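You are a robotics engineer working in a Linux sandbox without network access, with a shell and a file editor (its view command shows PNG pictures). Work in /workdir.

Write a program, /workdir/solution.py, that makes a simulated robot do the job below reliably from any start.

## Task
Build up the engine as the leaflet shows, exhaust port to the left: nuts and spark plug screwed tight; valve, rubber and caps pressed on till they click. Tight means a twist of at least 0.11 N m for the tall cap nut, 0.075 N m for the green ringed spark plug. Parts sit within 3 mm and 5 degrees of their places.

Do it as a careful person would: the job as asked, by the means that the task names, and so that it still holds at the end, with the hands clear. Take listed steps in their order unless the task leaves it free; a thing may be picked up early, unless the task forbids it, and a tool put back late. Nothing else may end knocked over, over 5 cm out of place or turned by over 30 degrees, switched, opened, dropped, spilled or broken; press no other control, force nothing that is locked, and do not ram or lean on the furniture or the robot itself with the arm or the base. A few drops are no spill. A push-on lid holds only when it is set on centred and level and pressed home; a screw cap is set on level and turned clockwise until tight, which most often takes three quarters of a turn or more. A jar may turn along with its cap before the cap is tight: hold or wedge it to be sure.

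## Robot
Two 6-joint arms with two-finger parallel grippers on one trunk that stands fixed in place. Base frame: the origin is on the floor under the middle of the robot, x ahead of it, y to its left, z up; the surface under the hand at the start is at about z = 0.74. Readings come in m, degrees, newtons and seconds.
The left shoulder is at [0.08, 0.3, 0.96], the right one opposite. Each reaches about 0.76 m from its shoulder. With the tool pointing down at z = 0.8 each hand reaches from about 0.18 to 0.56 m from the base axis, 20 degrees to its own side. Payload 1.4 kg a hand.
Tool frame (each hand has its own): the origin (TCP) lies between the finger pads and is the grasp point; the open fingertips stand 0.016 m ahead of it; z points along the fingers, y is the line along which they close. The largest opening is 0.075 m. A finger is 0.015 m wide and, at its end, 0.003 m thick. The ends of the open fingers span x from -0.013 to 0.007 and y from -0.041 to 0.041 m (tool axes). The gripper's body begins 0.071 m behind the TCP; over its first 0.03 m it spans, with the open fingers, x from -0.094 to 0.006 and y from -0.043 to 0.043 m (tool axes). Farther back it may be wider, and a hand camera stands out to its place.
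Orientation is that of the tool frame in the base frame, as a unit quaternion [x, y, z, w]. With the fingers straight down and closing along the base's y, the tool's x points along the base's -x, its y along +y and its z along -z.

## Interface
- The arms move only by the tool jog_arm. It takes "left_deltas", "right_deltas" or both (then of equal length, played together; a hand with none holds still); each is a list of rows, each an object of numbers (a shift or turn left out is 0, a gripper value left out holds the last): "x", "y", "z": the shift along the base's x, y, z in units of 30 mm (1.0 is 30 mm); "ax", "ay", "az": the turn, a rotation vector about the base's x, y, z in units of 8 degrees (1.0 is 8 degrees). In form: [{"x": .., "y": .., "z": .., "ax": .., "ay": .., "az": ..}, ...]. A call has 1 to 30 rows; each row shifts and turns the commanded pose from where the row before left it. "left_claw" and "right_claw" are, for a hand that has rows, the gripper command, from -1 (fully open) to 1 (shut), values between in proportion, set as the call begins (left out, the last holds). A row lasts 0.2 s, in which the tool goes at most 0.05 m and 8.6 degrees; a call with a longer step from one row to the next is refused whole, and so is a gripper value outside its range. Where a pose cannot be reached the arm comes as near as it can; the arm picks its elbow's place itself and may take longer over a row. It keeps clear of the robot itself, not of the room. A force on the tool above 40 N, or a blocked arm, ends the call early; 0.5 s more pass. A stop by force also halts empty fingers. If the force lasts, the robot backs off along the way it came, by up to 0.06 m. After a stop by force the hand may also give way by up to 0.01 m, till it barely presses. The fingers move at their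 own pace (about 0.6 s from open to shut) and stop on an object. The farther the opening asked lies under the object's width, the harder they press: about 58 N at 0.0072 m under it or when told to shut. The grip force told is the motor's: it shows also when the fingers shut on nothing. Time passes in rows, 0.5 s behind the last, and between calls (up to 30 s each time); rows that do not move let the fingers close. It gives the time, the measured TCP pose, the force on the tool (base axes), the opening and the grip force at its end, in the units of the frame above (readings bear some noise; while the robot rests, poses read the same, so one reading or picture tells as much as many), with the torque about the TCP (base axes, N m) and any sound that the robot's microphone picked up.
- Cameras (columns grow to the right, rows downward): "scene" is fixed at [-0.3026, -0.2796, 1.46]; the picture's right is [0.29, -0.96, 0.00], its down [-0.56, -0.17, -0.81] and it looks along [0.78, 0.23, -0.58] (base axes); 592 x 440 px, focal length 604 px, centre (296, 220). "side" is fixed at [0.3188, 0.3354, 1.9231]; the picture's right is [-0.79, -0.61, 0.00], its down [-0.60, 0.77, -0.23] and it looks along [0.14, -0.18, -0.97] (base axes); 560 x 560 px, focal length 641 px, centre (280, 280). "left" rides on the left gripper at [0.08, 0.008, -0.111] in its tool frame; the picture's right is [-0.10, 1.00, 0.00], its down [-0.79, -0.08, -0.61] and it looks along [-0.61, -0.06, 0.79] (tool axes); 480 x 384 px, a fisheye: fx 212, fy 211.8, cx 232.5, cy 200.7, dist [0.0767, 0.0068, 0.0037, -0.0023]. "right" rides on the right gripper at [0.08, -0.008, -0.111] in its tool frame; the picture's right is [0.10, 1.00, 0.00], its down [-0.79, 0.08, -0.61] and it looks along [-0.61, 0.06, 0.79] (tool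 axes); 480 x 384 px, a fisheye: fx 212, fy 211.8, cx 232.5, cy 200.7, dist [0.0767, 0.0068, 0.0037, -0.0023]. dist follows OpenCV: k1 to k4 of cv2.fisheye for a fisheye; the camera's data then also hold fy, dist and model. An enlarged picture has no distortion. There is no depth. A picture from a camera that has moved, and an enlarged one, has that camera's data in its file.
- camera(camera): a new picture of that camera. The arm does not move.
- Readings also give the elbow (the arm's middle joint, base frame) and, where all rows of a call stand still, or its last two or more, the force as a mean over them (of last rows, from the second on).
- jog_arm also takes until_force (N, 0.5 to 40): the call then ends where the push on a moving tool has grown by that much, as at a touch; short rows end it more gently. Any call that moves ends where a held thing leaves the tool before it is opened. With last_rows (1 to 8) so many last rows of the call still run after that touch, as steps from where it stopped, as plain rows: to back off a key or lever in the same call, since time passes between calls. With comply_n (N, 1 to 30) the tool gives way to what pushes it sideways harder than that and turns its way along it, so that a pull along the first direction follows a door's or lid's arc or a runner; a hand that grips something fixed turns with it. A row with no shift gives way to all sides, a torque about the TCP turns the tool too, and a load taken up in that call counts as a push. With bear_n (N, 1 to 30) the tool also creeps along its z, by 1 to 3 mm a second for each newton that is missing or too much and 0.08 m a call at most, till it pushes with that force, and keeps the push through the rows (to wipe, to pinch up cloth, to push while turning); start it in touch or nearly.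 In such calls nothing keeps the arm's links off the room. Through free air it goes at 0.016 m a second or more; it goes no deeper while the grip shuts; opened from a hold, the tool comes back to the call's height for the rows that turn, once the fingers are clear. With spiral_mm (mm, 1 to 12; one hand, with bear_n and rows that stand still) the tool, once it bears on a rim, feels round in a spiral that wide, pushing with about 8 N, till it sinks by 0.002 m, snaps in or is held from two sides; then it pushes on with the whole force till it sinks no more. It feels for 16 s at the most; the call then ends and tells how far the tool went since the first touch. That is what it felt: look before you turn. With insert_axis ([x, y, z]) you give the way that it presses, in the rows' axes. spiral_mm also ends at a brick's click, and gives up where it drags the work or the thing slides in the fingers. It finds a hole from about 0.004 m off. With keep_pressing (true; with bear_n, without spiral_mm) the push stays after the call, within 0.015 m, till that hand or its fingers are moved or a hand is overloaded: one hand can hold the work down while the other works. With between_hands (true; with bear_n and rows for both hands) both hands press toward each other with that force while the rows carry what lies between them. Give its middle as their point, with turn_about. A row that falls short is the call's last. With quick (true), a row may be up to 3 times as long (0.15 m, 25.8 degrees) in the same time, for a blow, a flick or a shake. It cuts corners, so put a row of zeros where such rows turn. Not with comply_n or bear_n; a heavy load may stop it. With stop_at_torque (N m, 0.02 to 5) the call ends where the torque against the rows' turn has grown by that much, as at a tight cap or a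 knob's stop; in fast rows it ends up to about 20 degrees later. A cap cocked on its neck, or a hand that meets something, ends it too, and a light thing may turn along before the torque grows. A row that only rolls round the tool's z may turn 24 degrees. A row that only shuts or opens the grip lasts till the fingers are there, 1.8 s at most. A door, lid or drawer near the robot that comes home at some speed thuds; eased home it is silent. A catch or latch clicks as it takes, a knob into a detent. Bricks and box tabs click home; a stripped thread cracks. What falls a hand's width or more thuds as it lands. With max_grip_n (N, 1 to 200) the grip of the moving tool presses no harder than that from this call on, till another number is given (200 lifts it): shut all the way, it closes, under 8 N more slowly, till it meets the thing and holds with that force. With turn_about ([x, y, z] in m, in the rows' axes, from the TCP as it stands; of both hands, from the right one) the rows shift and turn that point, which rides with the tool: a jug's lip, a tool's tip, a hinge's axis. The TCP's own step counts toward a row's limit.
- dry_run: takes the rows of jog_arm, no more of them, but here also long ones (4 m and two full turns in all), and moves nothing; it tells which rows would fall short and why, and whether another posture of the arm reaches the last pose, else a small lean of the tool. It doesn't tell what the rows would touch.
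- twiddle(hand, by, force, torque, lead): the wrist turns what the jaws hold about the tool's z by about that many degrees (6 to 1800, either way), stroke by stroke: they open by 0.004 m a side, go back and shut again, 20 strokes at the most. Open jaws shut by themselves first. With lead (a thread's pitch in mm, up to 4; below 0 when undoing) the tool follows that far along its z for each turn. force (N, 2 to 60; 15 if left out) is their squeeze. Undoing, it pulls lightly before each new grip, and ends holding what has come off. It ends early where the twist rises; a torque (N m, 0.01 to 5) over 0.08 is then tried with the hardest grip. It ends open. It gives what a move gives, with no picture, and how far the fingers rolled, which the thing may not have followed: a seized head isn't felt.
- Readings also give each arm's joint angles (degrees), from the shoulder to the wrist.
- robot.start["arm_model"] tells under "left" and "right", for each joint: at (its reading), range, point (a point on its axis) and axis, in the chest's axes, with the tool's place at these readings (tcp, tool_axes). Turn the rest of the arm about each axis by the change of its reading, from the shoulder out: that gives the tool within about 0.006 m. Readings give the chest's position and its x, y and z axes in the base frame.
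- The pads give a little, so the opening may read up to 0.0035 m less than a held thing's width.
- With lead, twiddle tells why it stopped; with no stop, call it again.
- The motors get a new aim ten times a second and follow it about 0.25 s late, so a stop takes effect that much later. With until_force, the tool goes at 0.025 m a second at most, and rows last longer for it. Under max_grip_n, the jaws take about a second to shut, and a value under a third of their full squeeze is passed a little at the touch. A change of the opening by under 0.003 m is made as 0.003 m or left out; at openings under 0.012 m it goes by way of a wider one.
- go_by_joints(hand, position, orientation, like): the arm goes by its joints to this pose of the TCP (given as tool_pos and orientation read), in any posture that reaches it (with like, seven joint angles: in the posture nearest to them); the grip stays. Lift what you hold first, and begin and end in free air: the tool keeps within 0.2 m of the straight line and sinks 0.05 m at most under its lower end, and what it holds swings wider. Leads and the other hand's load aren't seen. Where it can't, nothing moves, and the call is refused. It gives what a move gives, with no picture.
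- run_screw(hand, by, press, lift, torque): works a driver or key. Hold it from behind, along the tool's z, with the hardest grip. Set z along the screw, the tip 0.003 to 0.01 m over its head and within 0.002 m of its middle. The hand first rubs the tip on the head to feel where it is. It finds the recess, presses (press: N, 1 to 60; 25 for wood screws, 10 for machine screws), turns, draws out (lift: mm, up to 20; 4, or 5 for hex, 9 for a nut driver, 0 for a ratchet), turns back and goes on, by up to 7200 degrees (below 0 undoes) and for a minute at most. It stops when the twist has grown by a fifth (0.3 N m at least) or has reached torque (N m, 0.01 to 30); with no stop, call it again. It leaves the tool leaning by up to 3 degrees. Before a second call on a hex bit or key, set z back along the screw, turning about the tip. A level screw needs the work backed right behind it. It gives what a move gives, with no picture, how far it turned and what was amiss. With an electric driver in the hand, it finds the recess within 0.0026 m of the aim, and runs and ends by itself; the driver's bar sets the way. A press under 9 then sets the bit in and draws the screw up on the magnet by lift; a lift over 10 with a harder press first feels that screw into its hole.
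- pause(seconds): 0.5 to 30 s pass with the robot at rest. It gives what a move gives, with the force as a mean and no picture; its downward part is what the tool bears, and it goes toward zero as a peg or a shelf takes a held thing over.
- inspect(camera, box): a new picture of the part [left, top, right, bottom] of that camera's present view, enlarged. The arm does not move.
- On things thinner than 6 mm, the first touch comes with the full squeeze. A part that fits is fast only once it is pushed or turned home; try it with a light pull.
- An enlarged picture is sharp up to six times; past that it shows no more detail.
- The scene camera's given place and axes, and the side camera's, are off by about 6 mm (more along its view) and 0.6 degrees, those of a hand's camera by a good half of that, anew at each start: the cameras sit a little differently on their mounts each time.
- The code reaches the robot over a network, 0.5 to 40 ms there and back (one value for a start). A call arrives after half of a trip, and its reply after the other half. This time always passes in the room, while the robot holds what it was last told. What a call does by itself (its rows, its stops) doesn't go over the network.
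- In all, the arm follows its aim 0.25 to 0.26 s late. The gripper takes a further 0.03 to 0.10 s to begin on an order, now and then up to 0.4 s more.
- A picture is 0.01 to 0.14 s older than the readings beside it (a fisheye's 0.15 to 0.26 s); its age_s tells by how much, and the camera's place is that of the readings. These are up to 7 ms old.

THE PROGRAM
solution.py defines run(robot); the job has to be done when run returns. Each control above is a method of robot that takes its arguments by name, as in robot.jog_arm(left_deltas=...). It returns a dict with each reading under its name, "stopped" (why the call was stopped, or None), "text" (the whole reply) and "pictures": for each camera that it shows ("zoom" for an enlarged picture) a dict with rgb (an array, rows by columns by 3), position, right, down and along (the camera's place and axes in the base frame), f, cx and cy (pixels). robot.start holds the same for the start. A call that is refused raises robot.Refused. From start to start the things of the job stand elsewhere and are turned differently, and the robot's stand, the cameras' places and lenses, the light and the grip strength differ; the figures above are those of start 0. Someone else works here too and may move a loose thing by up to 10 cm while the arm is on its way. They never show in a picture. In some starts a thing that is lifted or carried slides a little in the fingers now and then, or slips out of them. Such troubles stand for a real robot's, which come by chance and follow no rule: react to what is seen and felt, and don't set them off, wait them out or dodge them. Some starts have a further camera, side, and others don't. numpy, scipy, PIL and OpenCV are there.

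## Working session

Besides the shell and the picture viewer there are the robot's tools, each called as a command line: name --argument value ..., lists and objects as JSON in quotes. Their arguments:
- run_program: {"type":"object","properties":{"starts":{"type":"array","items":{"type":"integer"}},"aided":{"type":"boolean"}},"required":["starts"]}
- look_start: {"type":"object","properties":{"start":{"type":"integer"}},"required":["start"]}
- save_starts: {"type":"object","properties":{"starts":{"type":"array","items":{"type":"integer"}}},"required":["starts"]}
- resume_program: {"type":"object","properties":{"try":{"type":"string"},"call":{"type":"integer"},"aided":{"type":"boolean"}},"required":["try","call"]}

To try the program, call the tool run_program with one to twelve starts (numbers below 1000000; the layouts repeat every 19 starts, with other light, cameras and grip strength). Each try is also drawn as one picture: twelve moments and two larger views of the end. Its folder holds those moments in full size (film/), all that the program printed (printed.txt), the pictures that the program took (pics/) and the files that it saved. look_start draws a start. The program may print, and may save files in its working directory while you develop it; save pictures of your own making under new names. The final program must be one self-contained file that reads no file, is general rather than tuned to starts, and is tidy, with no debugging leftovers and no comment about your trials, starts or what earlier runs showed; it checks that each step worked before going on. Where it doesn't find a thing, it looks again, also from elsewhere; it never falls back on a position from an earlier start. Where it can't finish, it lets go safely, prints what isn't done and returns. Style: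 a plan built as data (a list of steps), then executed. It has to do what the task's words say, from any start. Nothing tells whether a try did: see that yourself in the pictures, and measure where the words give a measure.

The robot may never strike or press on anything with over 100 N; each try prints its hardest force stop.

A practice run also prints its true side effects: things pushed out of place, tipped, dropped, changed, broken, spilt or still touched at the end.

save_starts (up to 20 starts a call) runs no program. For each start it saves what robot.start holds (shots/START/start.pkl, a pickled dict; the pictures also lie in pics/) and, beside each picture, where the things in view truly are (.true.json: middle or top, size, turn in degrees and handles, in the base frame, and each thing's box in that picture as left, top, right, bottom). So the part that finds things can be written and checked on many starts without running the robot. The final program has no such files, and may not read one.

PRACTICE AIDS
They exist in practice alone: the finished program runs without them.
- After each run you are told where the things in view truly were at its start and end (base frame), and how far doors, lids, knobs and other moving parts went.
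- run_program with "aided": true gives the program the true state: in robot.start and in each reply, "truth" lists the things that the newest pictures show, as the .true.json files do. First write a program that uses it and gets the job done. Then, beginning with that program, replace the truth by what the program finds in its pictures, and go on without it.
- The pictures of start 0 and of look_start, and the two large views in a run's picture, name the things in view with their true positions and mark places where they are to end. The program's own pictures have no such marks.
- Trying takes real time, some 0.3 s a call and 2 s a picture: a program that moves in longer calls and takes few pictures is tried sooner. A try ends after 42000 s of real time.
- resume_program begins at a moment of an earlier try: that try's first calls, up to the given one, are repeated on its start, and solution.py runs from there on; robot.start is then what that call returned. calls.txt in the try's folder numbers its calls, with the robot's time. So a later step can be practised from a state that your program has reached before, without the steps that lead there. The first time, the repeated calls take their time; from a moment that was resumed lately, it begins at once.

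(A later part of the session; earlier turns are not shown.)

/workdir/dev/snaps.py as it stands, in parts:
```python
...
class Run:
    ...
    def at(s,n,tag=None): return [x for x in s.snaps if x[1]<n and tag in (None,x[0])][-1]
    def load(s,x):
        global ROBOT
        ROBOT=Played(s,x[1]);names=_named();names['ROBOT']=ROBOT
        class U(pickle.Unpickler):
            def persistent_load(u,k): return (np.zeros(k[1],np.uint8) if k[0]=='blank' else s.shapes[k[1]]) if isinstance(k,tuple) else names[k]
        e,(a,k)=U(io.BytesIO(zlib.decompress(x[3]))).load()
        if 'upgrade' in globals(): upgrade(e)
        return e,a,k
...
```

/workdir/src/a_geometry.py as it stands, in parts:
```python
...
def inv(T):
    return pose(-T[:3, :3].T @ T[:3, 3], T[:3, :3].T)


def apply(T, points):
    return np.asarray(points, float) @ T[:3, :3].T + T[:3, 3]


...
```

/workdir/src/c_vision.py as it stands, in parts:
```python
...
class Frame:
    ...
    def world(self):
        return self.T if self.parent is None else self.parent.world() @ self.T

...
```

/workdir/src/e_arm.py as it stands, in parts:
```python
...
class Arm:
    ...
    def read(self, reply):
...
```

View /tmp/a.png

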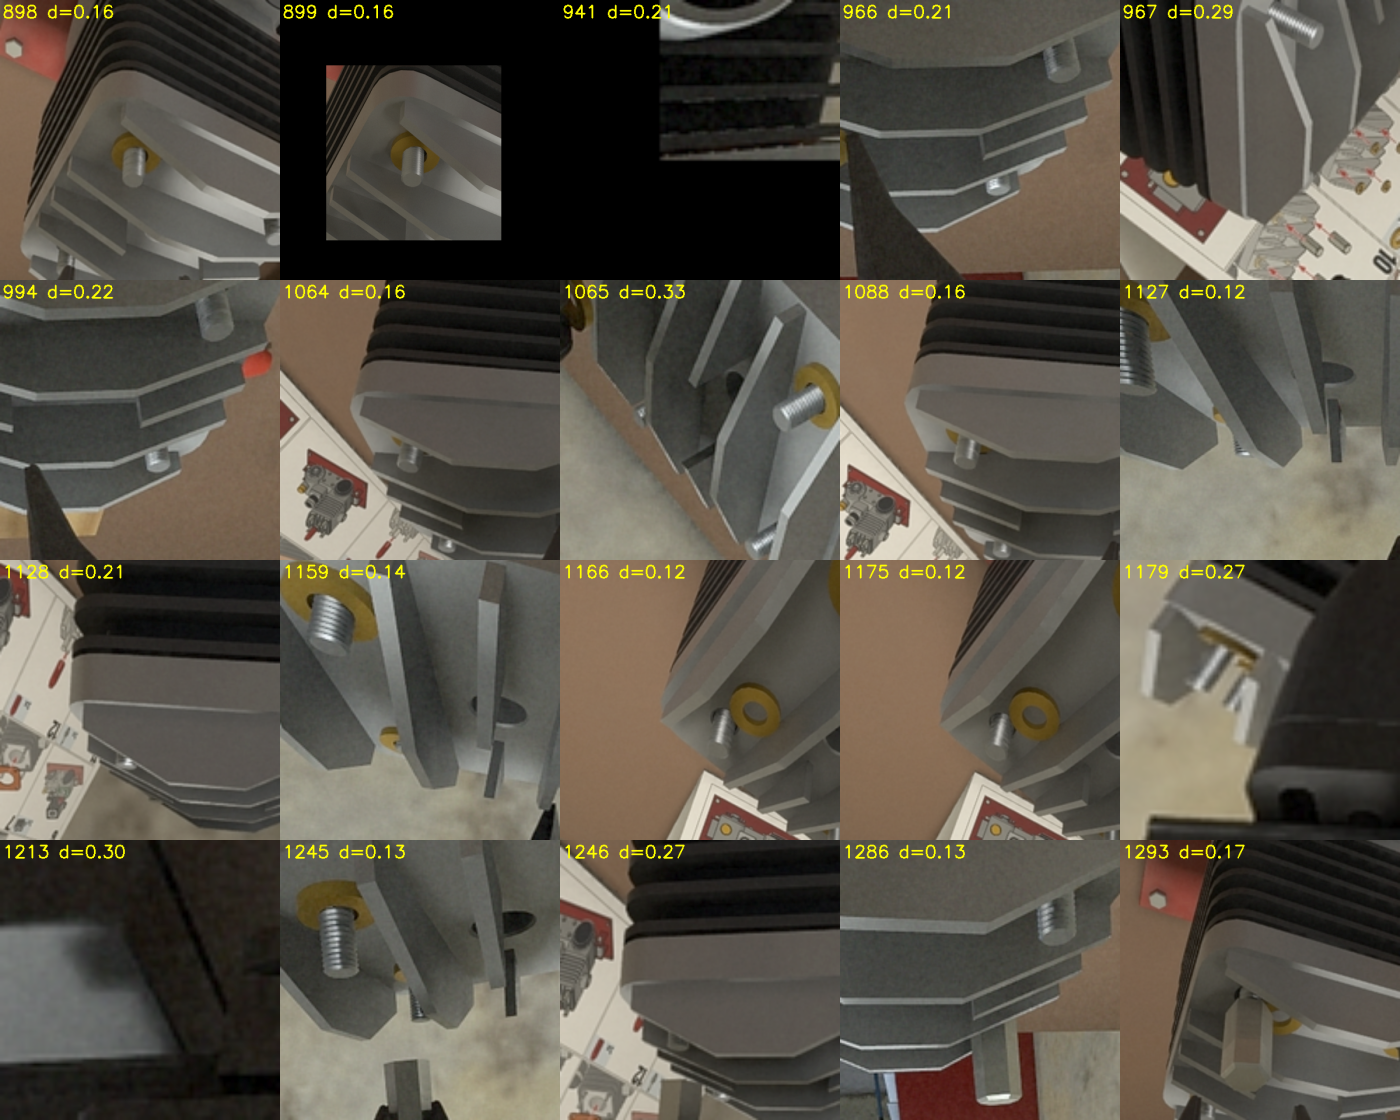

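```bash
cd /workdir/dev; cat > /tmp/w3.py <<'E'
exec(open('/workdir/dev/snaps.py').read())
R=Run('084_start115')
e,a,k=R.load(R.at(1290))
eng=e.engine.world()
np.set_printoptions(precision=0,suppress=True)
print(R.replies[1100][1].keys())
for n in range(1085,1180):
    k,r=R.replies[n]
    if k=='inspect': continue
    L=apply(inv(eng),np.array(r['left_tool_pos']))*1000; Rr=apply(inv(eng),np.array(r['right_tool_pos']))*1000
    print(n,k[:3],round(r['t']),L,round(r['left_opening']*1000),np.array(r['left_ft_force']),'|',Rr,round(r['right_opening']*1000),np.array(r['right_ft_force']),r.get('stopped'),r.get('sound'))
E
python3 /tmp/w3.py; grep -v "^ \|^CK\|^[0-9]" /workdir/runs/084_start115/printed.txt | head -20; ls /workdir/runs/084_start115 | grep -v "^v[0-9]\|^ck" | head -30
```

```text
dict_keys(['stopped', 'text', 't', 'left_tool_pos', 'left_orientation', 'left_ft_force', 'left_ft_torque', 'left_opening', 'left_grasp_force', 'left_joint angles', 'left_elbow', 'right_tool_pos', 'right_orientation', 'right_ft_force', 'right_ft_torque', 'right_opening', 'right_grasp_force', 'right_joint angles', 'right_elbow', 'chest position', 'chest axes', 'pictures'])
1085 jog 1324 [-105. -111.  288.] 21 [2. 0. 1.] | [ 32. -27. 201.] 14 [-1. -0. -0.] None None
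1086 jog 1326 [-105. -111.  288.] 21 [ 1. -0.  1.] | [ 33. -27. 201.] 21 [-1.  0. -1.] None None
1087 jog 1328 [-105. -111.  288.] 21 [ 1. -0.  0.] | [ 34. -26. 233.] 21 [-2.  1. -4.] None None
1090 jog 1332 [-496. -172.  327.] 21 [ 3. -0. -3.] | [ 34. -26. 234.] 21 [-2. -0. -4.] None None
1091 go_ 1333 [-496. -175.  325.] 21 [ 3. -2. -5.] | [ 33. -26. 234.] 21 [-2. -0. -3.] None None
1092 jog 1336 [-496. -175.  326.] 21 [ 3. -1. -4.] | [  83. -167.   92.] 21 [-2.  1.  3.] None None
1095 jog 1340 [-497. -176.  326.] 21 [ 3. -1. -3.] | [ 105. -141.   78.] 21 [ 5.  2. -1.] None None
1098 jog 1353 [-497. -176.  328.] 21 [ 1. -0. -1.] | [ 343. -197.  333.] 21 [2. 3. 2.] None None
1099 jog 1354 [-497. -176.  328.] 30 [ 0. -0. -3.] | [ 342. -197.  333.] 21 [1. 2. 4.] None None
1100 go_ 1355 [-496. -176.  332.] 30 [-2.  2. -6.] | [ 342. -197.  332.] 21 [2. 2. 3.] None None
1101 jog 1361 [  91. -170.  115.] 30 [-3.  4.  1.] | [ 342. -197.  332.] 21 [0. 2. 3.] None None
1102 jog 1362 [  91. -170.  115.] 30 [-3.  4.  1.] | [ 342. -197.  331.] 21 [1. 3. 2.] None None
1105 jog 1365 [  89. -179.   75.] 30 [1. 1. 3.] | [ 342. -197.  331.] 21 [1. 2. 2.] None None
1107 jog 1367 [  86. -185.   54.] 30 [ 1. -1.  2.] | [ 343. -197.  331.] 21 [1. 2. 2.] None None
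1109 jog 1369 [  83. -187.   39.] 30 [ 2. -0.  4.] | [ 343. -197.  331.] 21 [1. 2. 2.] None None
1110 jog 1370 [  84. -189.   35.] 30 [0. 1. 3.] | [ 343. -197.  331.] 21 [1. 2. 2.] None None
1111 jog 1371 [  84. -187.   37.] 30 [ 1. -0.  2.] | [ 343. -197.  331.] 21 [0. 2. 4.] None None
1112 jog 1373 [  85. -187.   37.] 14 [-3.  4.  3.] | [ 343. -197.  330.] 21 [1. 1. 1.] None None
1113 jog 1375 [  90. -182.   74.] 14 [-1. -1. -4.] | [ 343. -197.  330.] 21 [0. 1. 2.] None None
1116 go_ 1376 [  90. -181.   74.] 14 [-1. -3. -4.] | [ 343. -197.  330.] 21 [-1.  1.  1.] None None
1117 jog 1380 [-33.  51. 234.] 14 [-8.  2. -1.] | [ 343. -197.  330.] 21 [-0.  0.  1.] None None
1119 jog 1386 [-41.  35. 225.] 14 [-1.  2.  1.] | [ 342. -197.  329.] 21 [0. 1. 1.] None None
1122 jog 1388 [-26.  32. 222.] 14 [-3.  8. -2.] | [ 342. -197.  329.] 21 [0. 1. 2.] None None
1125 jog 1394 [-25.  32. 222.] 14 [-2.  7. -2.] | [134.  -7. 274.] 21 [-5.  4. -2.] None None
1126 jog 1395 [-25.  32. 222.] 14 [-3.  6. -1.] | [135.  -6. 275.] 21 [-1.  0. -1.] None None
1132 jog 1398 [-29.  26. 205.] 14 [ 4. -9.  0.] | [135.  -6. 275.] 21 [-2.  0. -1.] None None
1136 jog 1400 [-33.  25. 201.] 14 [ 1. -0.  1.] | [135.  -6. 275.] 21 [-1.  1. -1.] None None
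1140 jog 1402 [-31.  28. 200.] 14 [ 0. -2.  2.] | [135.  -6. 275.] 21 [-2.  1. -2.] None None
1144 jog 1404 [-31.  28. 207.] 14 [ 2. -6.  0.] | [135.  -6. 275.] 21 [-1.  1. -0.] None None
1148 jog 1406 [-30.  28. 206.] 14 [ 2. -4.  1.] | [135.  -6. 275.] 21 [ 0. -1. -0.] None None
1152 jog 1409 [-30.  28. 194.] 14 [-2.  3.  1.] | [134.  -6. 275.] 21 [-0. -1. -1.] None None
1156 jog 1410 [-30.  28. 195.] 14 [ 1. -3. -0.] | [134.  -6. 275.] 21 [-1. -2.  0.] None None
1157 jog 1414 [-29.  28. 196.] 17 [ 2. -3.  1.] | [134.  -6. 275.] 21 [-1. -1. -1.] None None
1158 jog 1416 [-30.  26. 209.] 16 [  2.  -5. -11.] | [134.  -6. 275.] 21 [ 1. -1. -0.] None None
1161 go_ 1418 [-30.  26. 209.] 16 [  2.  -4. -11.] | [134.  -6. 275.] 21 [-0. -1. -0.] None None
1162 jog 1423 [-494. -173.  326.] 22 [ 3. -2.  4.] | [134.  -6. 276.] 21 [-1. -0.  0.] None None
1163 jog 1424 [-493. -173.  326.] 22 [ 2. -0.  3.] | [135.  -6. 276.] 18 [-1.  0. -2.] None None
1164 go_ 1425 [-493. -173.  326.] 22 [ 2. -1.  3.] | [134.  -6. 276.] 18 [ 0. -1.  0.] None None
1165 jog 1428 [-493. -174.  325.] 22 [ 2. -0.  3.] | [-34.  26. 241.] 18 [-6. -3. -3.] None None
1167 jog 1430 [-493. -173.  325.] 22 [ 1. -2.  3.] | [-32.  27. 213.] 18 [-1. -0.  4.] None None
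1169 jog 1431 [-493. -173.  325.] 22 [ 2. -1.  4.] | [-30.  28. 209.] 18 [1. 1. 1.] None None
1170 jog 1432 [-493. -173.  325.] 22 [ 3. -1.  3.] | [-31.  31. 209.] 18 [2. 0. 3.] None None
1171 jog 1434 [-493. -173.  325.] 22 [ 2. -2.  2.] | [-31.  30. 204.] 18 [-2. -2.  2.] None None
1172 jog 1436 [-493. -174.  324.] 22 [ 3. -1.  2.] | [-31.  31. 203.] 18 [-4. -2. -1.] None None
1173 jog 1437 [-493. -174.  324.] 22 [ 1. -2.  2.] | [-31.  31. 204.] 18 [ 1.  1. -0.] None None
1174 jog 1439 [-493. -174.  324.] 22 [ 2. -1.  3.] | [-32.  30. 235.] 18 [-1. -1. -5.] None None
1177 go_ 1448 [-493. -174.  323.] 22 [ 2. -1.  2.] | [-31.  31. 237.] 18 [-0. -0. -3.] None None
1178 jog 1451 [-493. -174.  323.] 22 [ 2. -1.  2.] | [ -33. -147.  122.] 18 [0. 0. 3.] None None
END 19 []

calls.txt
film
film.png
log.txt
moves.pkl
pics
printed.txt
replies.pkl
replies.txt
shapes.pkl
snaps.pkl
solution.py
```

```bash
cd /workdir; grep -n "def head_shape" -A32 src/b_shapes.py; grep -n "def washer_shape" -A6 src/b_shapes.py; grep -n "STUD_TOP\s*=\|STUDS\s*=\|DECK" src/[a-g]*.py | head; grep -c . runs/084_start115/printed.txt; grep -v "^ *[0-9]* *\(off\|line\|lock\|load\|level\|exam\|twist\|down\|gauge\|sink\|step\|settle\)" runs/084_start115/log.txt | grep -i "trouble\|search\|not " | head
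```

```text
121:def head_shape():
122-    s = Shape(2.0)
123-    s.slab(94, 94, 12, 0, 12, "grey")
124-    s.ring(7.6, 12)
125-    for x, y in STUDS:
126-        s.ring(4.4, 12, at(x, y))
127-    sideways = pose(matrix=np.c_[Y, Z, X])
128-    for side in (1, -1):
129-        for x, end, top in ((15.1, 46, 14.7), (43, 40, 12.9)):
130-            outline = np.array([(-end, 12), (end, 12), (end, 18.7), (top, 32), (-top, 32), (-end, 18.7)])
131-            s.prism(outline, side * x - 1.5, side * x + 1.5, "grey", sideways)
132-        s.prism(np.array([(17, 12), (46, 12), (46, 18.7), (17, 30.6)]) * [side, 1], -1.5, 1.5, "grey", sideways)
133-    return s.finish()
134-
135-
136-def washer_shape():
137-    s = Shape(0.8)
138-    s.lathe([(8, 0), (8, 2.5)], "yellow")
139-    s.ring(3.9, 0)
140-    s.ring(3.9, 2.5)
141-    return s.finish()
142-
143-
144-def nut_shape():
145-    s = Shape(0.8)
146-    s.prism(hexagon(13), 0, 24.8, "grey")
147-    s.solid(np.vstack([level(hexagon(13), 24.8), level(hexagon(11), 26)]), "grey")
148-    s.loop(hexagon(11), 26)
149-    s.ring(4.4, 0)
150-    return s.finish()
151-
152-
153-def plug_shape():
136:def washer_shape():
137-    s = Shape(0.8)
138-    s.lathe([(8, 0), (8, 2.5)], "yellow")
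139-    s.ring(3.9, 0)
140-    s.ring(3.9, 2.5)
141-    return s.finish()
142-
src/b_shapes.py:3:STUDS = [(29, 29), (-29, -29), (29, -29), (-29, 29)]
src/b_shapes.py:4:DECK, STUD_TOP = 92.0, 184.2
src/b_shapes.py:12:    s.slab(86.2, 86.2, 12, 84, DECK, "grey", loops=(1,))
src/b_shapes.py:14:    s.ring(26.6, DECK)
src/b_shapes.py:16:        s.lathe([(3.2, DECK), (3.2, 167.7)], "black", at(x, y), rings=(1,))
src/b_shapes.py:19:        s.ring(5.65, DECK, at(x, y))
2
```

```bash
cd /workdir; cat src/g_parts.py
```

```text
# ---------------------------------------------------------------- the parts, and how they may be held

ANY_LEAN, ALL_ROUND, STEEP = range(-96, 102, 6), range(-176, 181, 8), range(-24, 66, 6)


def pinch(centre, across, width, reach, leans, cost=0.0):
    """Holds that close along a line through a part (mm), with the fingertips reaching so far past it.

    A lean is the tool's angle from the part's axis; above zero the hand's camera is on the low side."""
    holds = []
    for lean in leans:
        R = stance(heading(across) - math.pi / 2, lean * DEG)
        position = np.array(centre) - R @ [min(2.4 - 0.8 * reach, 0), 0, 16 - reach]
        holds.append((pose(position * MM, R), width * MM, cost))
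    return holds


def round_pinch(height, width, reach, cost=0.0, leans=ANY_LEAN):
    return pinch((0, 0, height), Y, width, reach, leans, cost)


def end_pinch(length, reach):
    """Holds on the two ends of a part that lies."""
    middle = Z * length / 2
    return [(about(middle * MM, rot(X * way * math.pi / 2)) @ T, width, cost)
            for T, width, cost in pinch(middle, Y, length, reach, [0], 0.3) for way in (1, -1)]


def blade_span(R, line, height):
    """Where a finger's two edges are along a level line, so high over its lowest corner, and that corner's z (mm)."""
    blade = np.array([(FINGER_EDGE, 0, -59), (FINGER_EDGE, 0, 16)] + [(x, 0, z) for z, x in FINGER[:, :2]]) @ R.T
    along, z = blade @ line, blade[:, 2]
    low = z.argmin()
    edges = slice(low, None, -1), slice(low, None)
    return [np.interp(z[low] + height, z[edge], along[edge]) for edge in edges], z[low]


def disc_pinch(width, depth, leans, cost):
    """Holds on the rim of a disc, with the fingers' lowest corner so deep under its lower face (mm)."""
    holds = []
    for lean in leans:
        R = stance(0.0, lean * DEG)
        ends, lowest = blade_span(R, X, depth + 1.25)
        holds.append((pose(np.array([-np.mean(ends), 0, -depth - lowest]) * MM, R), width * MM, cost))
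    return holds


def fin_pinch(x, end):
    """Holds on the end of one of the head's fins, which stands at this x and reaches to this y (mm)."""
    return [(shifted(turn(Z, math.pi / 2) @ T, np.array([x, overlap - end, 0]) * MM), width, cost)
            for overlap, height, cost in ((11, 13.5, 0), (7, 13.5, 0.8), (11, 17, 1))
            for T, width, _ in disc_pinch(3, -height, range(30, 66, 3), 0)]


def wall_pinch(bore, outside, top, depth, sides, leans, wedging=0.0):
    """Holds with one finger in a bore and one outside, their lowest corner so deep under the top (mm).

    The finger is a blade whose middle slants by 21 degrees; the further that is from upright, the more the bore's
    rim wedges it out."""
    holds = []
    for side, way, lean in itertools.product(sides, (1, -1), leans):
        out = compass(side * DEG)
        R = stance(heading(way * out) - math.pi / 2, lean * DEG)
        ends, lowest = blade_span(R, np.cross(out, Z), depth)
        inner = math.sqrt(bore ** 2 - ((ends[0] - ends[1]) / 2) ** 2)
        position = out * (inner + outside) / 2 - np.cross(out, Z) * np.mean(ends) + Z * (top - depth - lowest)
        slant = abs(lean - 21)
        holds.append((pose(position * MM, R), (outside - inner) * MM, slant / 60 + wedging * max(slant - 12, 0) ** 2))
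    return holds


def gasket_pinch(bore, outside):
    """Holds on the wall of a gasket: deep ones for the rack, and shallow ones in case it lies on the bare bench."""
    shallow = wall_pinch(bore, outside, 0.75, 0, [0], range(-12, 40, 6))
    return wall_pinch(bore, outside, 0.75, 5.5, [0], STEEP) + [(T, width, 12 + cost) for T, width, cost in shallow]


def tipped(shape, tilt, spin=0.0):
    """The pose of a shape that is spun, then tipped over by so many degrees, and set down on the origin."""
    R = rot(Y * tilt * DEG) @ rot(Z * spin * DEG)
    return pose([*-(R @ shape.middle)[:2], -(shape.corners @ R[2]).min()], R)


MARGINS = (7 * MM, 4.5 * MM, 3 * MM)


class Sort:
    """A sort of thing: its shape, how many turns about z leave it the same (0 if round), and its colours.

    It may lie in each of its rests (tilt and spin), or lean on something at one of its slants. With a lift,
    it may lie that much higher, on something that it hides. After each of its twin turns it looks much the same.
    If it lies in none of these ways, it is looked for at each of its tilts."""

    def __init__(self, name, shape, order, hues, count=1, rests=((0, 0),), slants=(), lift=0.0, twins=(),
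                 tilts=range(12, 181, 12)):
        self.name, self.shape, self.order, self.hues, self.count, self.lift = name, shape, order, hues, count, lift
        self.rests = [tipped(shape, *rest) for rest in rests]
        self.twins = [about(shape.middle * Z, rot(np.array(twin) * DEG)) for twin in twins]
        self.slants, self.tilts = [tipped(shape, tilt, 30) for tilt in slants], tilts

    def turned(self, rest, step):
        order = self.order if abs(rest[2, 2]) > 0.99 else 1
        return [turn(Z, yaw) @ rest for yaw in (np.arange(0, 2 * math.pi / order - 0.01, step) if order else [0.0])]


class Kind(Sort):
    """A sort of part. Its frame has z up as it sits in the engine, and the origin at its lower end.

    Its drags are holds that serve only to slide it over the bench. From its plain match on, a fit is beyond doubt;
    up to its faint match, it may be no more than the edges of its seat."""

    def __init__(self, name, shape, order, hues, holds, grip, weight=0.0, drags=(), plain=0.72, faint=0.62, **more):
        super().__init__(name, shape, order, hues, **more)
        self.grip, self.weight, self.plain, self.faint = grip, weight, plain, faint
        self.spins = poses_of(np.zeros(3), turns(2, np.arange(order or 24) * 2 * math.pi / (order or 24)))
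        self.ups = np.vstack([(rest @ self.spins)[:, 2, :3] for rest in self.rests])
        self.holds, self.widths, self.costs = (np.array(column) for column in zip(*holds, *drags))
        self.drags = np.arange(len(self.holds)) >= len(holds)
        balls = hand_balls(self.widths.min() + 2 * MARGINS[-1])
        ways = np.array([rot(X * a) @ (x, 0, z) for a in (-0.5, -0.1, 0.1, 0.5) for x, z in polygon(1.0, 72)])
        self.extremes = balls[np.unique((ways @ balls[:, :3].T + balls[:, 3]).argmax(1))]


GREY, YELLOW, WOOD = ["grey"], ["yellow", "wood"], ["wood"]
SLANTS, SLIGHT, UP_TO_LEVEL = (66, 78, 102, 114, 126), range(6, 31, 6), range(10, 91, 10)
QUARTERS, FLIP = [90 * Z, 180 * Z, 270 * Z], [180 * X]

BLOCK = Sort("block", block_shape(), 1, WOOD, twins=QUARTERS)
BOARD = Sort("board", board_shape(), 1, WOOD, twins=[180 * Z])
RACK = Sort("rack", rack_shape(), 2, WOOD)
LEAFLET = Sort("leaflet", leaflet_shape(), 1, GREY)

OIL_CAP = Kind("oil cap", oil_cap_shape(), 0, YELLOW,
               round_pinch(17, 26, 5, 0, ALL_ROUND) + round_pinch(14.5, 26, 3, 0.8, ALL_ROUND) + end_pinch(24.2, 3), 40,
               rests=[(0, 0), (180, 0), (90, 0), (62, 0)], twins=FLIP)
VALVE = Kind("valve", valve_shape(), 2, GREY,
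             pinch((0, 0, 30.5), Y, 48, 4, ANY_LEAN) + pinch((0, 0, 30.5), X, 44, 4, ANY_LEAN, 0.3)
             + [hold for a in range(0, 180, 15) for hold in pinch((0, 0, 41), compass(a * DEG), 26, 3, STEEP, 0.5)],
             40, rests=[(0, 0), (52.4, 0), (72.9, 90), (180, 0)], twins=[90 * Z])
RUBBER = Kind("rubber", rubber_shape(), 0, GREY,
              round_pinch(21, 36.7, 7) + round_pinch(15, 36.7, 3, 0.5, ALL_ROUND), 30,
              rests=[(0, 0), (180, 0), (90, 0)], twins=FLIP)
DOWEL = Kind("dowel", dowel_shape(), 0, GREY, round_pinch(10.5, 10, 4.5) + round_pinch(10, 10, 2, 0.6, ALL_ROUND)
             + end_pinch(16, 2), 40,
             count=2, rests=[(0, 0), (90, 0)], tilts=UP_TO_LEVEL)
BASE_GASKET = Kind("base gasket", gasket_shape(86, 26.6, 5.4, "green"), 4, ["green"],
                   gasket_pinch(26.6, 43), 20, plain=0.82, lift=0.014, tilts=SLIGHT)
BARREL = Kind("barrel", barrel_shape(True), 1, GREY,
              wall_pinch(21.2, 47, 74, 13.5, range(0, 360, 90), range(0, 61, 3), 0.04)
              + wall_pinch(21.2, 61.5, 74, 13.5, range(45, 360, 90), range(0, 61, 3), 0.04), 200, 6.3,
              twins=QUARTERS, tilts=SLIGHT)
HEAD_GASKET = Kind("head gasket", gasket_shape(80, 22, 4, "copper"), 4, ["copper"],
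                   gasket_pinch(22, 40), 20, plain=0.86, faint=0.86, lift=0.014, tilts=SLIGHT)
HEAD = Kind("head", head_shape(), 2, GREY, pinch((0, 0, 27), X, 33.2, 9, STEEP), 200, 3.0, twins=[90 * Z], tilts=SLIGHT,
            drags=fin_pinch(0, 46) + fin_pinch(43, 40) + fin_pinch(-43, 40))
WASHER = Kind("washer", washer_shape(), 0, YELLOW, disc_pinch(16, 3.5, STEEP, 0) + disc_pinch(16, 1.5, STEEP, 0.4)
              + disc_pinch(16, -0.4, STEEP, 1.2), 40, count=4, tilts=UP_TO_LEVEL[:5])
NUT = Kind("nut", nut_shape(), 0, GREY, round_pinch(19, 15, 3) + round_pinch(13, 15, 2.5, 0.5, ALL_ROUND)
           + round_pinch(6, 15, 2.5, 0.8, ALL_ROUND) + end_pinch(26, 2), 40,
           count=4, rests=[(0, 0), (90, 30)], slants=SLANTS, twins=FLIP)
PLUG = Kind("plug", plug_shape(), 0, GREY, round_pinch(46, 12, 4) + round_pinch(56, 12, 3, 0.6, ALL_ROUND)
            + round_pinch(24.5, 23, 3, 0.6, ALL_ROUND), 200,
            rests=[(90, 30), (98, 30)], slants=(0, 20, 40, *SLANTS))
PLUG_CAP = Kind("plug cap", plug_cap_shape(), 0, ["scarlet", "red"],
                round_pinch(27, 21, 5) + round_pinch(18, 21, 3, 0.5, ALL_ROUND) + end_pinch(46, 3), 40,
                rests=[(0, 0), (90, 0)], slants=SLANTS, twins=FLIP)

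QUARTER_TURNS = poses_of(np.zeros(3), turns(2, np.arange(4) * math.pi / 2))
BARE_BARREL, PORT_HEIGHT = barrel_shape(False), 0.038
PORT_WALL = np.array([(-x, y, z) for x in range(51, 64, 3) for y, z in polygon(15, 30)]) * MM + PORT_HEIGHT * Z

# How a part is screwed: the fingers take it so high, reach so far past its axis and rise so far to clear it (mm),
# open so wide and grip so hard; it sinks by its pitch at each turn, and it is tight when they feel this much more
# twist than before.
Thread = collections.namedtuple("Thread", "height reach rise opening grip pitch twist")
THREADS = {NUT: Thread(22, 3.5, 16, 0.026, 22, 1.05 * MM, 0.11), PLUG: Thread(48, 4, 28, 0.028, 30, 1.05 * MM, 0.09)}
STRIDE = 7.5 * DEG
PRESS_OPENINGS = {VALVE: 0.019, RUBBER: 0.028}
STRADDLE = 0.016
ATTEMPTS = 8


class Part(Body):
    fuzz = 0.8

    def __init__(self, kind, T):
        super().__init__(kind.name, kind.shape, T)
        self.kind, self.fitted, self.shunned, self.sure = kind, False, 0.0, True

    def place(self, T):
        self.T = T.copy() if self.parent is None else inv(self.parent.world()) @ T

    def over(self, T):
        """A pose for it, but spun as it is now if it is round."""
        return T if self.kind.order else pose(T[:3, 3], swing(self.world()[:3, 2], T[:3, 2]) @ self.world()[:3, :3])

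    def spun_to(self, T):
        """Its pose in its parent's frame, but spun like another such pose if it is round."""
        return self.T if self.kind.order else pose(self.T[:3, 3], swing(T[:3, 2], self.T[:3, 2]) @ T[:3, :3])

    def spun(self, motions):
        """These motions, and for a six-sided part also those that spin it."""
        T = self.world()
        spins = (0, 15, 30, 45) if self.kind in (NUT, PLUG) else (0,)
        return [motion @ about(T[:3, 3], rot(T[:3, 2] * a * DEG)) for motion in motions for a in spins]

    def rested(self, room, within=14 * DEG):
        """Its pose, but set down flat on what is under it if it nearly is."""
        ups = self.kind.ups @ self.T[:3, :3].T
        up = ups[ups[:, 2].argmax()]
        T = room.dropped(self.shape, about(self.centre(), swing(up, Z)) @ self.T)
        return T if angle(up, Z) < within and abs(apply(T, self.shape.middle) - self.centre())[2] < 6 * MM else self.T

    def hand_over(self, parent):
        self.T = self.world() if parent is None else inv(parent.world()) @ self.world()
        self.parent = parent


# ---------------------------------------------------------------- planning a move

HOVER = 0.035
REGRASP_COST = 2.5
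SPAN = np.repeat([1, 0.04], 3)  # weights that make one length of a shift and a turn


def exit_way(T):
    """The most upward way in the plane of the fingers."""
    return unit(Z - T[..., 2:3, 1] * T[..., :3, 1])


def strain(q, room):
    """How awkward these postures are."""
    wrist = 0.1 * (q[:, 5] / 1.5) ** 2 + 0.15 * (q[:, 4] - math.pi / 2) ** 2
    return np.where(room > 2 * DEG, 2 * np.exp(-np.maximum(room, 0) / (8 * DEG)) + wrist, np.inf)


def likeness(poses, T):
    """How much each of these poses is turned like another, from 0 to 1."""
    return np.exp(-np.sum((poses[:, :3, :3] - T[:3, :3]) ** 2, (1, 2)) / 0.6)


def skews_by(yaws, rolls):
    return np.array([about(0.012 * Z, rot(np.array([a, 0, b]) * DEG)) for a in yaws for b in rolls])


STRAIGHT, ASKEW = skews_by([0], [0]), skews_by(range(-45, 46, 15), range(-30, 31, 15))


class Station:
    """The ways in which one arm can hold a part at one pose, and what each costs.

    With skews, the fingers may close askew, so that the part has to turn to them. If the arm has the part
    already, that hold is the only one."""

    def __init__(self, arm, part, T, rise=HOVER, taking=True, extra=None, skews=STRAIGHT, dragging=False):
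        self.arm, self.part, self.kind, self.T, self.rise, self.taking = arm, part, part.kind, T, rise, taking
        kind = part.kind
        self.holds, self.widths, self.leeway = kind.holds, kind.widths, 0.0
        costs = np.where(kind.drags == dragging, kind.costs + part.shunned, np.inf)
        if arm.load is part:
            self.holds, self.widths, costs, self.leeway = inv(part.T)[None], [arm.opening + MM], np.zeros(1), 1.0 * MM
        self.spins, self.skews = np.repeat(kind.spins, len(skews), 0), np.tile(skews, (len(kind.spins), 1, 1))
        self.askew = np.linalg.norm(rotvec(self.skews[:, :3, :3]), axis=1)
        self.costs, self.openings = np.full((2, len(self.holds), len(self.spins)), [[[np.inf]], [[0.0]]])
        for chunk in np.array_split(np.arange(len(self.holds)), self.costs.size // 10000 + 1):
            poses = self.tool(chunk[:, None], np.arange(len(self.spins)))
            low = (poses[..., 2, :3] @ kind.extremes[:, :3].T - kind.extremes[:, 3]).min(-1)
            low += poses[..., 2, 3] - TABLE + self.leeway
            able = (low > 0) & (np.abs(poses[..., 2, 1]) < 0.66) & (costs[chunk, None] < np.inf)
            poses, (holds, spins) = poses[able], np.nonzero(able)
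            q, room = arm.linkage.readings(poses)
            room = np.minimum(room, arm.linkage.readings(shifted(poses, rise * exit_way(poses)))[1])
            cost = strain(q, room) + np.exp(-low[able] / (1.5 * MM)) + 6 * poses[:, 2, 1] ** 2
            self.costs[chunk[holds], spins] = cost + (0 if extra is None else extra(arm, poses))
        self.costs += costs[:, None] / 2 + self.askew / (12 * DEG)

    def tool(self, hold, spin):
        """The hand's pose in a hold, with the part at one of its spins."""
        return self.T @ self.spins[spin] @ self.holds[hold] @ self.skews[spin]
< truncated lines 280-319 >
... gate = max(norm(rise) - 0.022, 0) * unit(rise)
        sights = [(eye + rise, ring), (eye + 0.4 * rise, ring)] if self.taking else [(eye + gate, ring + gate)]
        return np.mean([~unhidden(*sight, covers) for sight in sights])

    def confirm(self, hold):
        """Check the best spin for a hold against the things round about. Tells whether it already was."""
        spin = int(self.costs[hold].argmin())
        known = self.openings[hold, spin] > 0
        if not known:
            self.check(hold, spin)
        return known

    def cheapest(self):
        """The best of the holds; None if there is none."""
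        while self.costs.min() < np.inf:
            hold = int(self.costs.min(1).argmin())
            if self.confirm(hold):
                return hold
        return None

    def best(self):
        """How the part that the arm has is best spun here; None if it cannot be brought here."""
        return None if self.cheapest() is None else self.kind.spins[self.costs.argmin()]


def awkwardness(arms, part, T):
    """What the best hold on a part would cost, if it lay at a pose."""
    stations = [Station(arm, part, T).screen() for arm in arms]
    return min([station.costs.min() for station in stations if station.cheapest() is not None], default=np.inf)


def fingertips(point, rolls=(0,)):
    """Poses of the hand in which the lowest edge of the fingertips is at a point."""
    R = stance(*every(range(0, 360, 15), range(0, 60, 6), rolls) * DEG)
    edge = (16 * Z - [FINGER_EDGE, 2.5, 0] * np.clip(4 * R[:, 2], -1, 1)) * MM
    return poses_of(point - (R @ edge[..., None])[..., 0], R)


def steepness(poses):
    return 2 * (1 + poses[:, 2, 2])


def best_touch(arms, poses, costs, opening, skip, rise=HOVER, shift=np.zeros(3)):
    """The arm and the pose, out of these, that are the best for touching something and then going on by a shift."""
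    options = []
    for arm in arms:
        ways = [rise * Z, 0.5 * rise * Z, 0, shift / 2, shift]
        q, room = arm.linkage.readings(np.array([shifted(poses, way) for way in ways]))
        cost = costs + strain(q[2], room.min(0))
        options += [(cost[k], arm, poses[k], q[:, k]) for k in np.flatnonzero(cost < np.inf)]
    best = np.inf, None, None
    for cost, arm, T, path in sorted(options, key=lambda option: option[0]):
        if cost > best[0]:
            break
        least = arm.clearance(path, opening, skip)
        if least > 0.3 * MM and cost + 2 * math.exp(-least / (2.5 * MM)) < best[0]:
            best = cost + 2 * math.exp(-least / (2.5 * MM)), arm, T
    return best[1:]


class Move:
    """One arm's way to take a part at one station, and to put it down at another if that is given."""

    def __init__(self, source, target, hold):
        spin = int(source.costs[hold].argmin())
        self.arm, self.hold = source.arm, hold
        self.width, self.opening = source.widths[hold], source.openings[hold, spin]
        self.grasp, self.skew = inv(source.T) @ source.tool(hold, spin), source.skews[spin]
        self.drag, self.final, self.goal = source.kind.drags[hold], target and not target.taking, None
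        if target:
            self.goal = target.tool(hold, int(target.costs[hold].argmin())) @ inv(self.grasp @ inv(self.skew))


def on_bench(room, points):
    local = apply(inv(room.engine.T), points)[..., :2]
    inside = (local > np.add(BENCH[0], 0.025)) & (local < np.subtract(BENCH[1], 0.025))
    return (points[..., 0] > 0.21) & inside.all(-1)


def free_spots(room, arms, part):
    """Places where a part may be put down: some for each arm, and some for both. Gaskets go on their rack."""
    racks = [body for body in room.bodies if part.kind.lift and getattr(body, "kind", None) is RACK]
    others = [body for body in room.bodies if body is not part and body not in racks]
    spots = [apply(rack.T, (x, 0, part.kind.lift)) for rack in racks for x in np.linspace(-0.075, 0.075, 7)]
    spots = [(spot, min(body.shape.gap(apply(inv(body.world()), spot[None]), np.zeros(1)) for body in others) - 0.05)
             for spot in spots]
    if any(free > 0 for _, free in spots):
        return [(spot, free) for spot, free in spots if free > 0]
    grid = np.array(list(itertools.product(*(np.arange(a + 0.04, b - 0.04, 0.012) for a, b in zip(*BENCH)))))
    points = apply(room.engine.T, level(grid, 0))
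    free = np.min([points @ wall[:3] + wall[3] for wall in room.walls] + [grid[:, 1] - BENCH[0][1] - 0.01], axis=0)
    for body in room.bodies:
        if body is not part:
            hull = ConvexHull(apply(body.world(), body.shape.corners)[:, :2]).equations
            free = np.minimum(free, (points[:, :2] @ hull[:, :2].T + hull[:, 2]).max(1))
    free -= part.shape.radius * 0.8
    reaches = [np.linalg.norm((points - arm.linkage.foot)[:, :2], axis=1) for arm in arms]
    unfit, spots = (free < 0.006) | (points[:, 0] < 0.2 + part.shape.radius), []
    for reach in [np.max(reaches, 0), *reaches] * 5:
        worth = np.where(unfit | (reach > 0.66), -np.inf, np.minimum(free, 0.04) / 0.04 - ((reach - 0.42) / 0.17) ** 2)
        if worth.max() > -np.inf:
            spots.append((points[worth.argmax()], free[worth.argmax()]))
            unfit |= np.linalg.norm(points - spots[-1][0], axis=1) < 0.045
    return spots


def stopovers(room, arms, part):
    """Poses in which a part may be left between two holds, each with its cost. One that stands on its head
    may be let go so far tipped over that it falls on its side."""
    rests = part.kind.rests + [tipped(part.shape, 108)] * int(part.T[2, 2] < -0.9)
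    for spot, free in free_spots(room, arms, part):
        for rest in rests:
            for T in part.kind.turned(rest, 30 * DEG):
                yield shifted(T, spot), REGRASP_COST + 2 * math.exp(-free / 0.015)


def way_down(arm):
    """The pose in which an arm best sets its load on the bench, however it holds it."""
    part, balls, options = arm.load, hand_balls(arm.opening + 2 * MARGINS[-1]), []
    for spot, free in free_spots(arm.room, [arm], part)[:6]:
        yaw, pitch, roll = every(range(-90, 91, 30), range(-30, 91, 8), range(-180, 180, 15)) * DEG
        T = poses_of(np.zeros(3), stance(heading(spot - arm.linkage.foot) + yaw, pitch, roll))
        load = T @ part.T
        lowest = (load[:, 2, :3] @ part.shape.corners.T).min(1) + load[:, 2, 3]
        fall = np.maximum(lowest - (T[:, 2, :3] @ balls[:, :3].T - balls[:, 3]).min(1), 0)
        T[:, :3, 3] = spot - (load @ np.r_[part.shape.middle, 1])[:, :3] * [1, 1, 0] + np.outer(fall - lowest, Z)
        tilt = np.arccos(np.minimum(load[:, 2, :3] @ part.kind.ups.T, 1).max(1))
        cost = strain(*arm.linkage.readings(T)) + tilt / (8 * DEG) + fall / (3 * MM) + 2 * math.exp(-free / 0.015)
        options += [(cost[k], T[k]) for k in np.argsort(cost)[:60] if cost[k] < np.inf]
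    for _, T in sorted(options, key=lambda option: option[0]):
        path, room = arm.linkage.readings(np.array([T, shifted(T, HOVER * Z)]))
        if room.min() > 2 * DEG and arm.clearance(path, arm.opening + 0.012, [part], table=False) > 2 * MM:
            return T @ part.T
    raise Trouble(f"there is no room to put the {part.name} down")


def cheapest_way(stations, tolls, goals, most):
    """The cheapest chain of moves from the first station of an arm to its goal, and its cost."""
    costs = np.array([[station.costs.min(1) for station in row] for row in stations])
    while True:
        rested, layers, ends = np.r_[0, np.full(len(tolls) - 1, np.inf)], [], []
        for _ in range(most):
            taken = rested[:, None] + costs
            put = (taken.min(1)[:, None] + costs).transpose(1, 0, 2).reshape(len(tolls), -1)
            ends.append(taken.min(1) + [goal.costs.min(1) for goal in goals])
            layers.append((taken.argmin(1), put.argmin(1)))
            rested = put.min(1) + tolls
        if np.min(ends) == np.inf:
            return [], np.inf
        last, side, hold = np.unravel_index(np.argmin(ends), np.shape(ends))
        target, chain, sure = goals[side], [], True
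        for layer in range(last, -1, -1):
            node = layers[layer][0][side, hold]
            chain.insert(0, (stations[side][node], target, hold))
            sure &= stations[side][node].confirm(hold) & target.confirm(hold)
            costs[side, node, hold] = stations[side][node].costs[hold].min()
            if target in stations[side]:
                costs[side, stations[side].index(target), hold] = target.costs[hold].min()
            if layer:
                side, hold = divmod(layers[layer - 1][1][node], costs.shape[2])
                target = stations[side][node]
        if sure:
            return [Move(*link) for link in chain], float(np.min(ends))


def plan_moves(arms, part, goals):
    """The moves that bring a part to a goal: at once if that is easy, else by putting it down on the way."""
    stations = [[Station(arm, part, part.T).screen()] for arm in arms]
    moves, cost = cheapest_way(stations, [np.inf], goals, 1)
    if cost > REGRASP_COST + 1.5:
        stops = [(T, toll) for T, toll in stopovers(arms[0].room, arms, part) if norm(gap(T, part.T) * SPAN) > 0.015]
        tolls = [np.inf] + [toll for _, toll in stops]
        for arm, row in zip(arms, stations):
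            row += [Station(arm, part, T) for T, _ in stops]
        moves, cost = cheapest_way(stations, tolls, goals, 4)
        if cost > 2 * REGRASP_COST + 3 and not part.shape.bore:
            for arm, row in zip(arms, stations):
                row[0] = Station(arm, part, part.T, skews=ASKEW).screen()
            moves, cost = cheapest_way(stations, tolls, goals, 4)
    return moves, cost


def remoteness(arms, T):
    """How far a pose is beyond the easy reach of the arms."""
    return max(min(norm((T[:3, 3] - arm.linkage.foot)[:2]) for arm in arms) - 0.64, 0)


def plan_drag(arm, part):
    """The move by which an arm takes hold of a part to slide it, or None."""
    station = Station(arm, part, part.T, skews=skews_by(range(-42, 43, 7), range(-49, 50, 7)), dragging=True).screen()
    hold = station.cheapest()
    return None if hold is None else Move(station, None, hold)


def hooks(part):
    """Poses in which the shut fingers lie across an outer fin of the head, their tips behind it, and their costs."""
    R = stance(*every(np.arange(-30, 31, 10) + [[0], [180]], range(42, 70, 3), range(-60, 61, 15)) * DEG)
    past, side = np.minimum(17 / np.abs(R[:, 0, 2]), -15 / R[:, 2, 2]), np.clip(4 * R[:, 2, 1], -1, 1)
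    edge = np.c_[np.full(len(R), FINGER_EDGE), -side * (2.8 + 0.175 * past), 16 - past]
    crest = np.sign(R[:, :1, 2]) * -41.5 * X + 32 * Z
    slope = -R[:, 2, 2] - 0.175 * np.abs(R[:, 2, 1])
    return part.T @ poses_of((crest - (R @ edge[..., None])[..., 0]) * MM, R), 1 / slope + 2 * R[:, 1, 2] ** 2


def plan_rake(arms, part, tried):
    """The arm and the pose that rest the fingertips on a part, and the shift that takes it into the open; or None.

    The head is too heavy for that, and is drawn by a fin. Poses and shifts like those that have been tried are
    the less likely to help."""
    room, skin, options = arms[0].room, carried(part.T, part.shape.skin), []
    poses = fingertips(np.r_[part.centre()[:2], skin[:, 2].max()], range(-90, 91, 30))
    costs = steepness(poses) + abs(poses[:, 2, 1]) + sum(likeness(poses, T) for _, T, _ in tried)
    lengths, ways = (0.015, 0.025, 0.035, 0.05), level(polygon(1.0, 24), 0)
    if part.kind is HEAD:
        poses, costs = hooks(part)
        lengths, ways = np.arange(0.025, 0.16, 0.01), ways[np.abs(ways @ part.T[:3, 0]) > 0.85]
    if best_touch(arms, poses, costs, 0.0, [part])[0] is None:
        return None
    least = min(room.clearance(skin + [0, 0, MM, 0], [part], table=False), MM) - MM
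    for length, way in itertools.product(lengths, ways):
        passed = skin + np.outer(np.linspace(0.2, 1, 5), np.r_[length * way, 0])[:, None] + [0, 0, MM, 0]
        T = room.dropped(part.shape, shifted(part.T, length * way))
        if room.clearance(passed, [part], table=False) > least and on_bench(room, T[:3, 3]):
            free = room.clearance(passed[-1], [part], table=False)
            cost = min(awkwardness(arms, part, T), 9) + 3 * math.exp(-free / 0.01) + 60 * remoteness(arms, T)
            cost += sum(math.exp(-(angle(way, shift) / 0.3) ** 2) for _, _, shift in tried)
            options.append((cost + 20 * length, length * way))
    for _, shift in sorted(options, key=lambda option: option[0]):
        backward = np.where((poses[:, :3, 2] @ shift < 0) | (part.kind is not HEAD), 0, np.inf)
        arm, T = best_touch(arms, poses, costs + backward, 0.0, [part], shift=shift)
        if arm is not None:
            return arm, T, shift
    return None


def way_nearer(arm, part):
    """The motions that slide a part, which the hand has hold of, to an easy reach with its y towards the shoulder."""
    centre, shares, options = part.centre(), np.linspace(0, 1, 7)[1:], []
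    rim = np.c_[level(np.vstack([polygon(0.05, 12), [0, 0]]), -0.002), np.full(13, 0.013)]
    for length, way in itertools.product(np.arange(0.03, 0.26, 0.02), level(polygon(1.0, 36), 0)):
        out = centre + length * way - arm.linkage.foot
        balls = rim + np.c_[centre + length * np.outer(np.linspace(0.2, 1, 9), way), np.zeros(9)][:, None]
        free = arm.room.clearance(balls, [part], table=False) if norm(out[:2]) < 0.72 else -1
        for twist in np.arange(-90, 91, 10) * DEG if free > 0 else ():
            askew = wrap(heading(part.T[:3, 1]) + twist - heading(out), math.pi)
            cost = ((norm(out[:2]) - 0.52) / 0.07) ** 2 + (askew / 0.5) ** 2 + twist ** 2 + 4 * length
            options.append((cost + 3 * math.exp(-free / 0.012), length * way, twist))
    for _, shift, twist in sorted(options, key=lambda option: option[0]):
        motions = np.array([shifted(about(centre, rot(Z * twist * share)), shift * share) for share in shares])
        path, room = arm.postures(motions @ arm.hand.T)
        if room[0] > 0 and room[1:].min() > 4 * DEG and arm.clearance(path[1:], 0.02, [part], table=False) > 2 * MM:
            return motions
    raise Trouble(f"there is no room to slide the {part.name}")


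def plan_aside(arms, part):
    """The move that takes a part to a free spot, else one that just takes it up; or None."""
    stations = [[Station(arm, part, part.T).screen()] for arm in arms]
    ways = [(toll, *cheapest_way(stations, [np.inf], [Station(arm, part, T) for arm in arms], 1))
            for T, toll in stopovers(arms[0].room, arms, part) if norm(T[:3, 3] - part.T[:3, 3]) > 0.06]
    moves = min(ways, key=lambda way: way[0] + way[2], default=(0, [], 0))[1]
    if moves:
        return moves[0]
    able = [row[0] for row in stations if row[0].cheapest() is not None]
    station = min(able, key=lambda one: one.costs.min(), default=None)
    return station and Move(station, None, station.cheapest())
```

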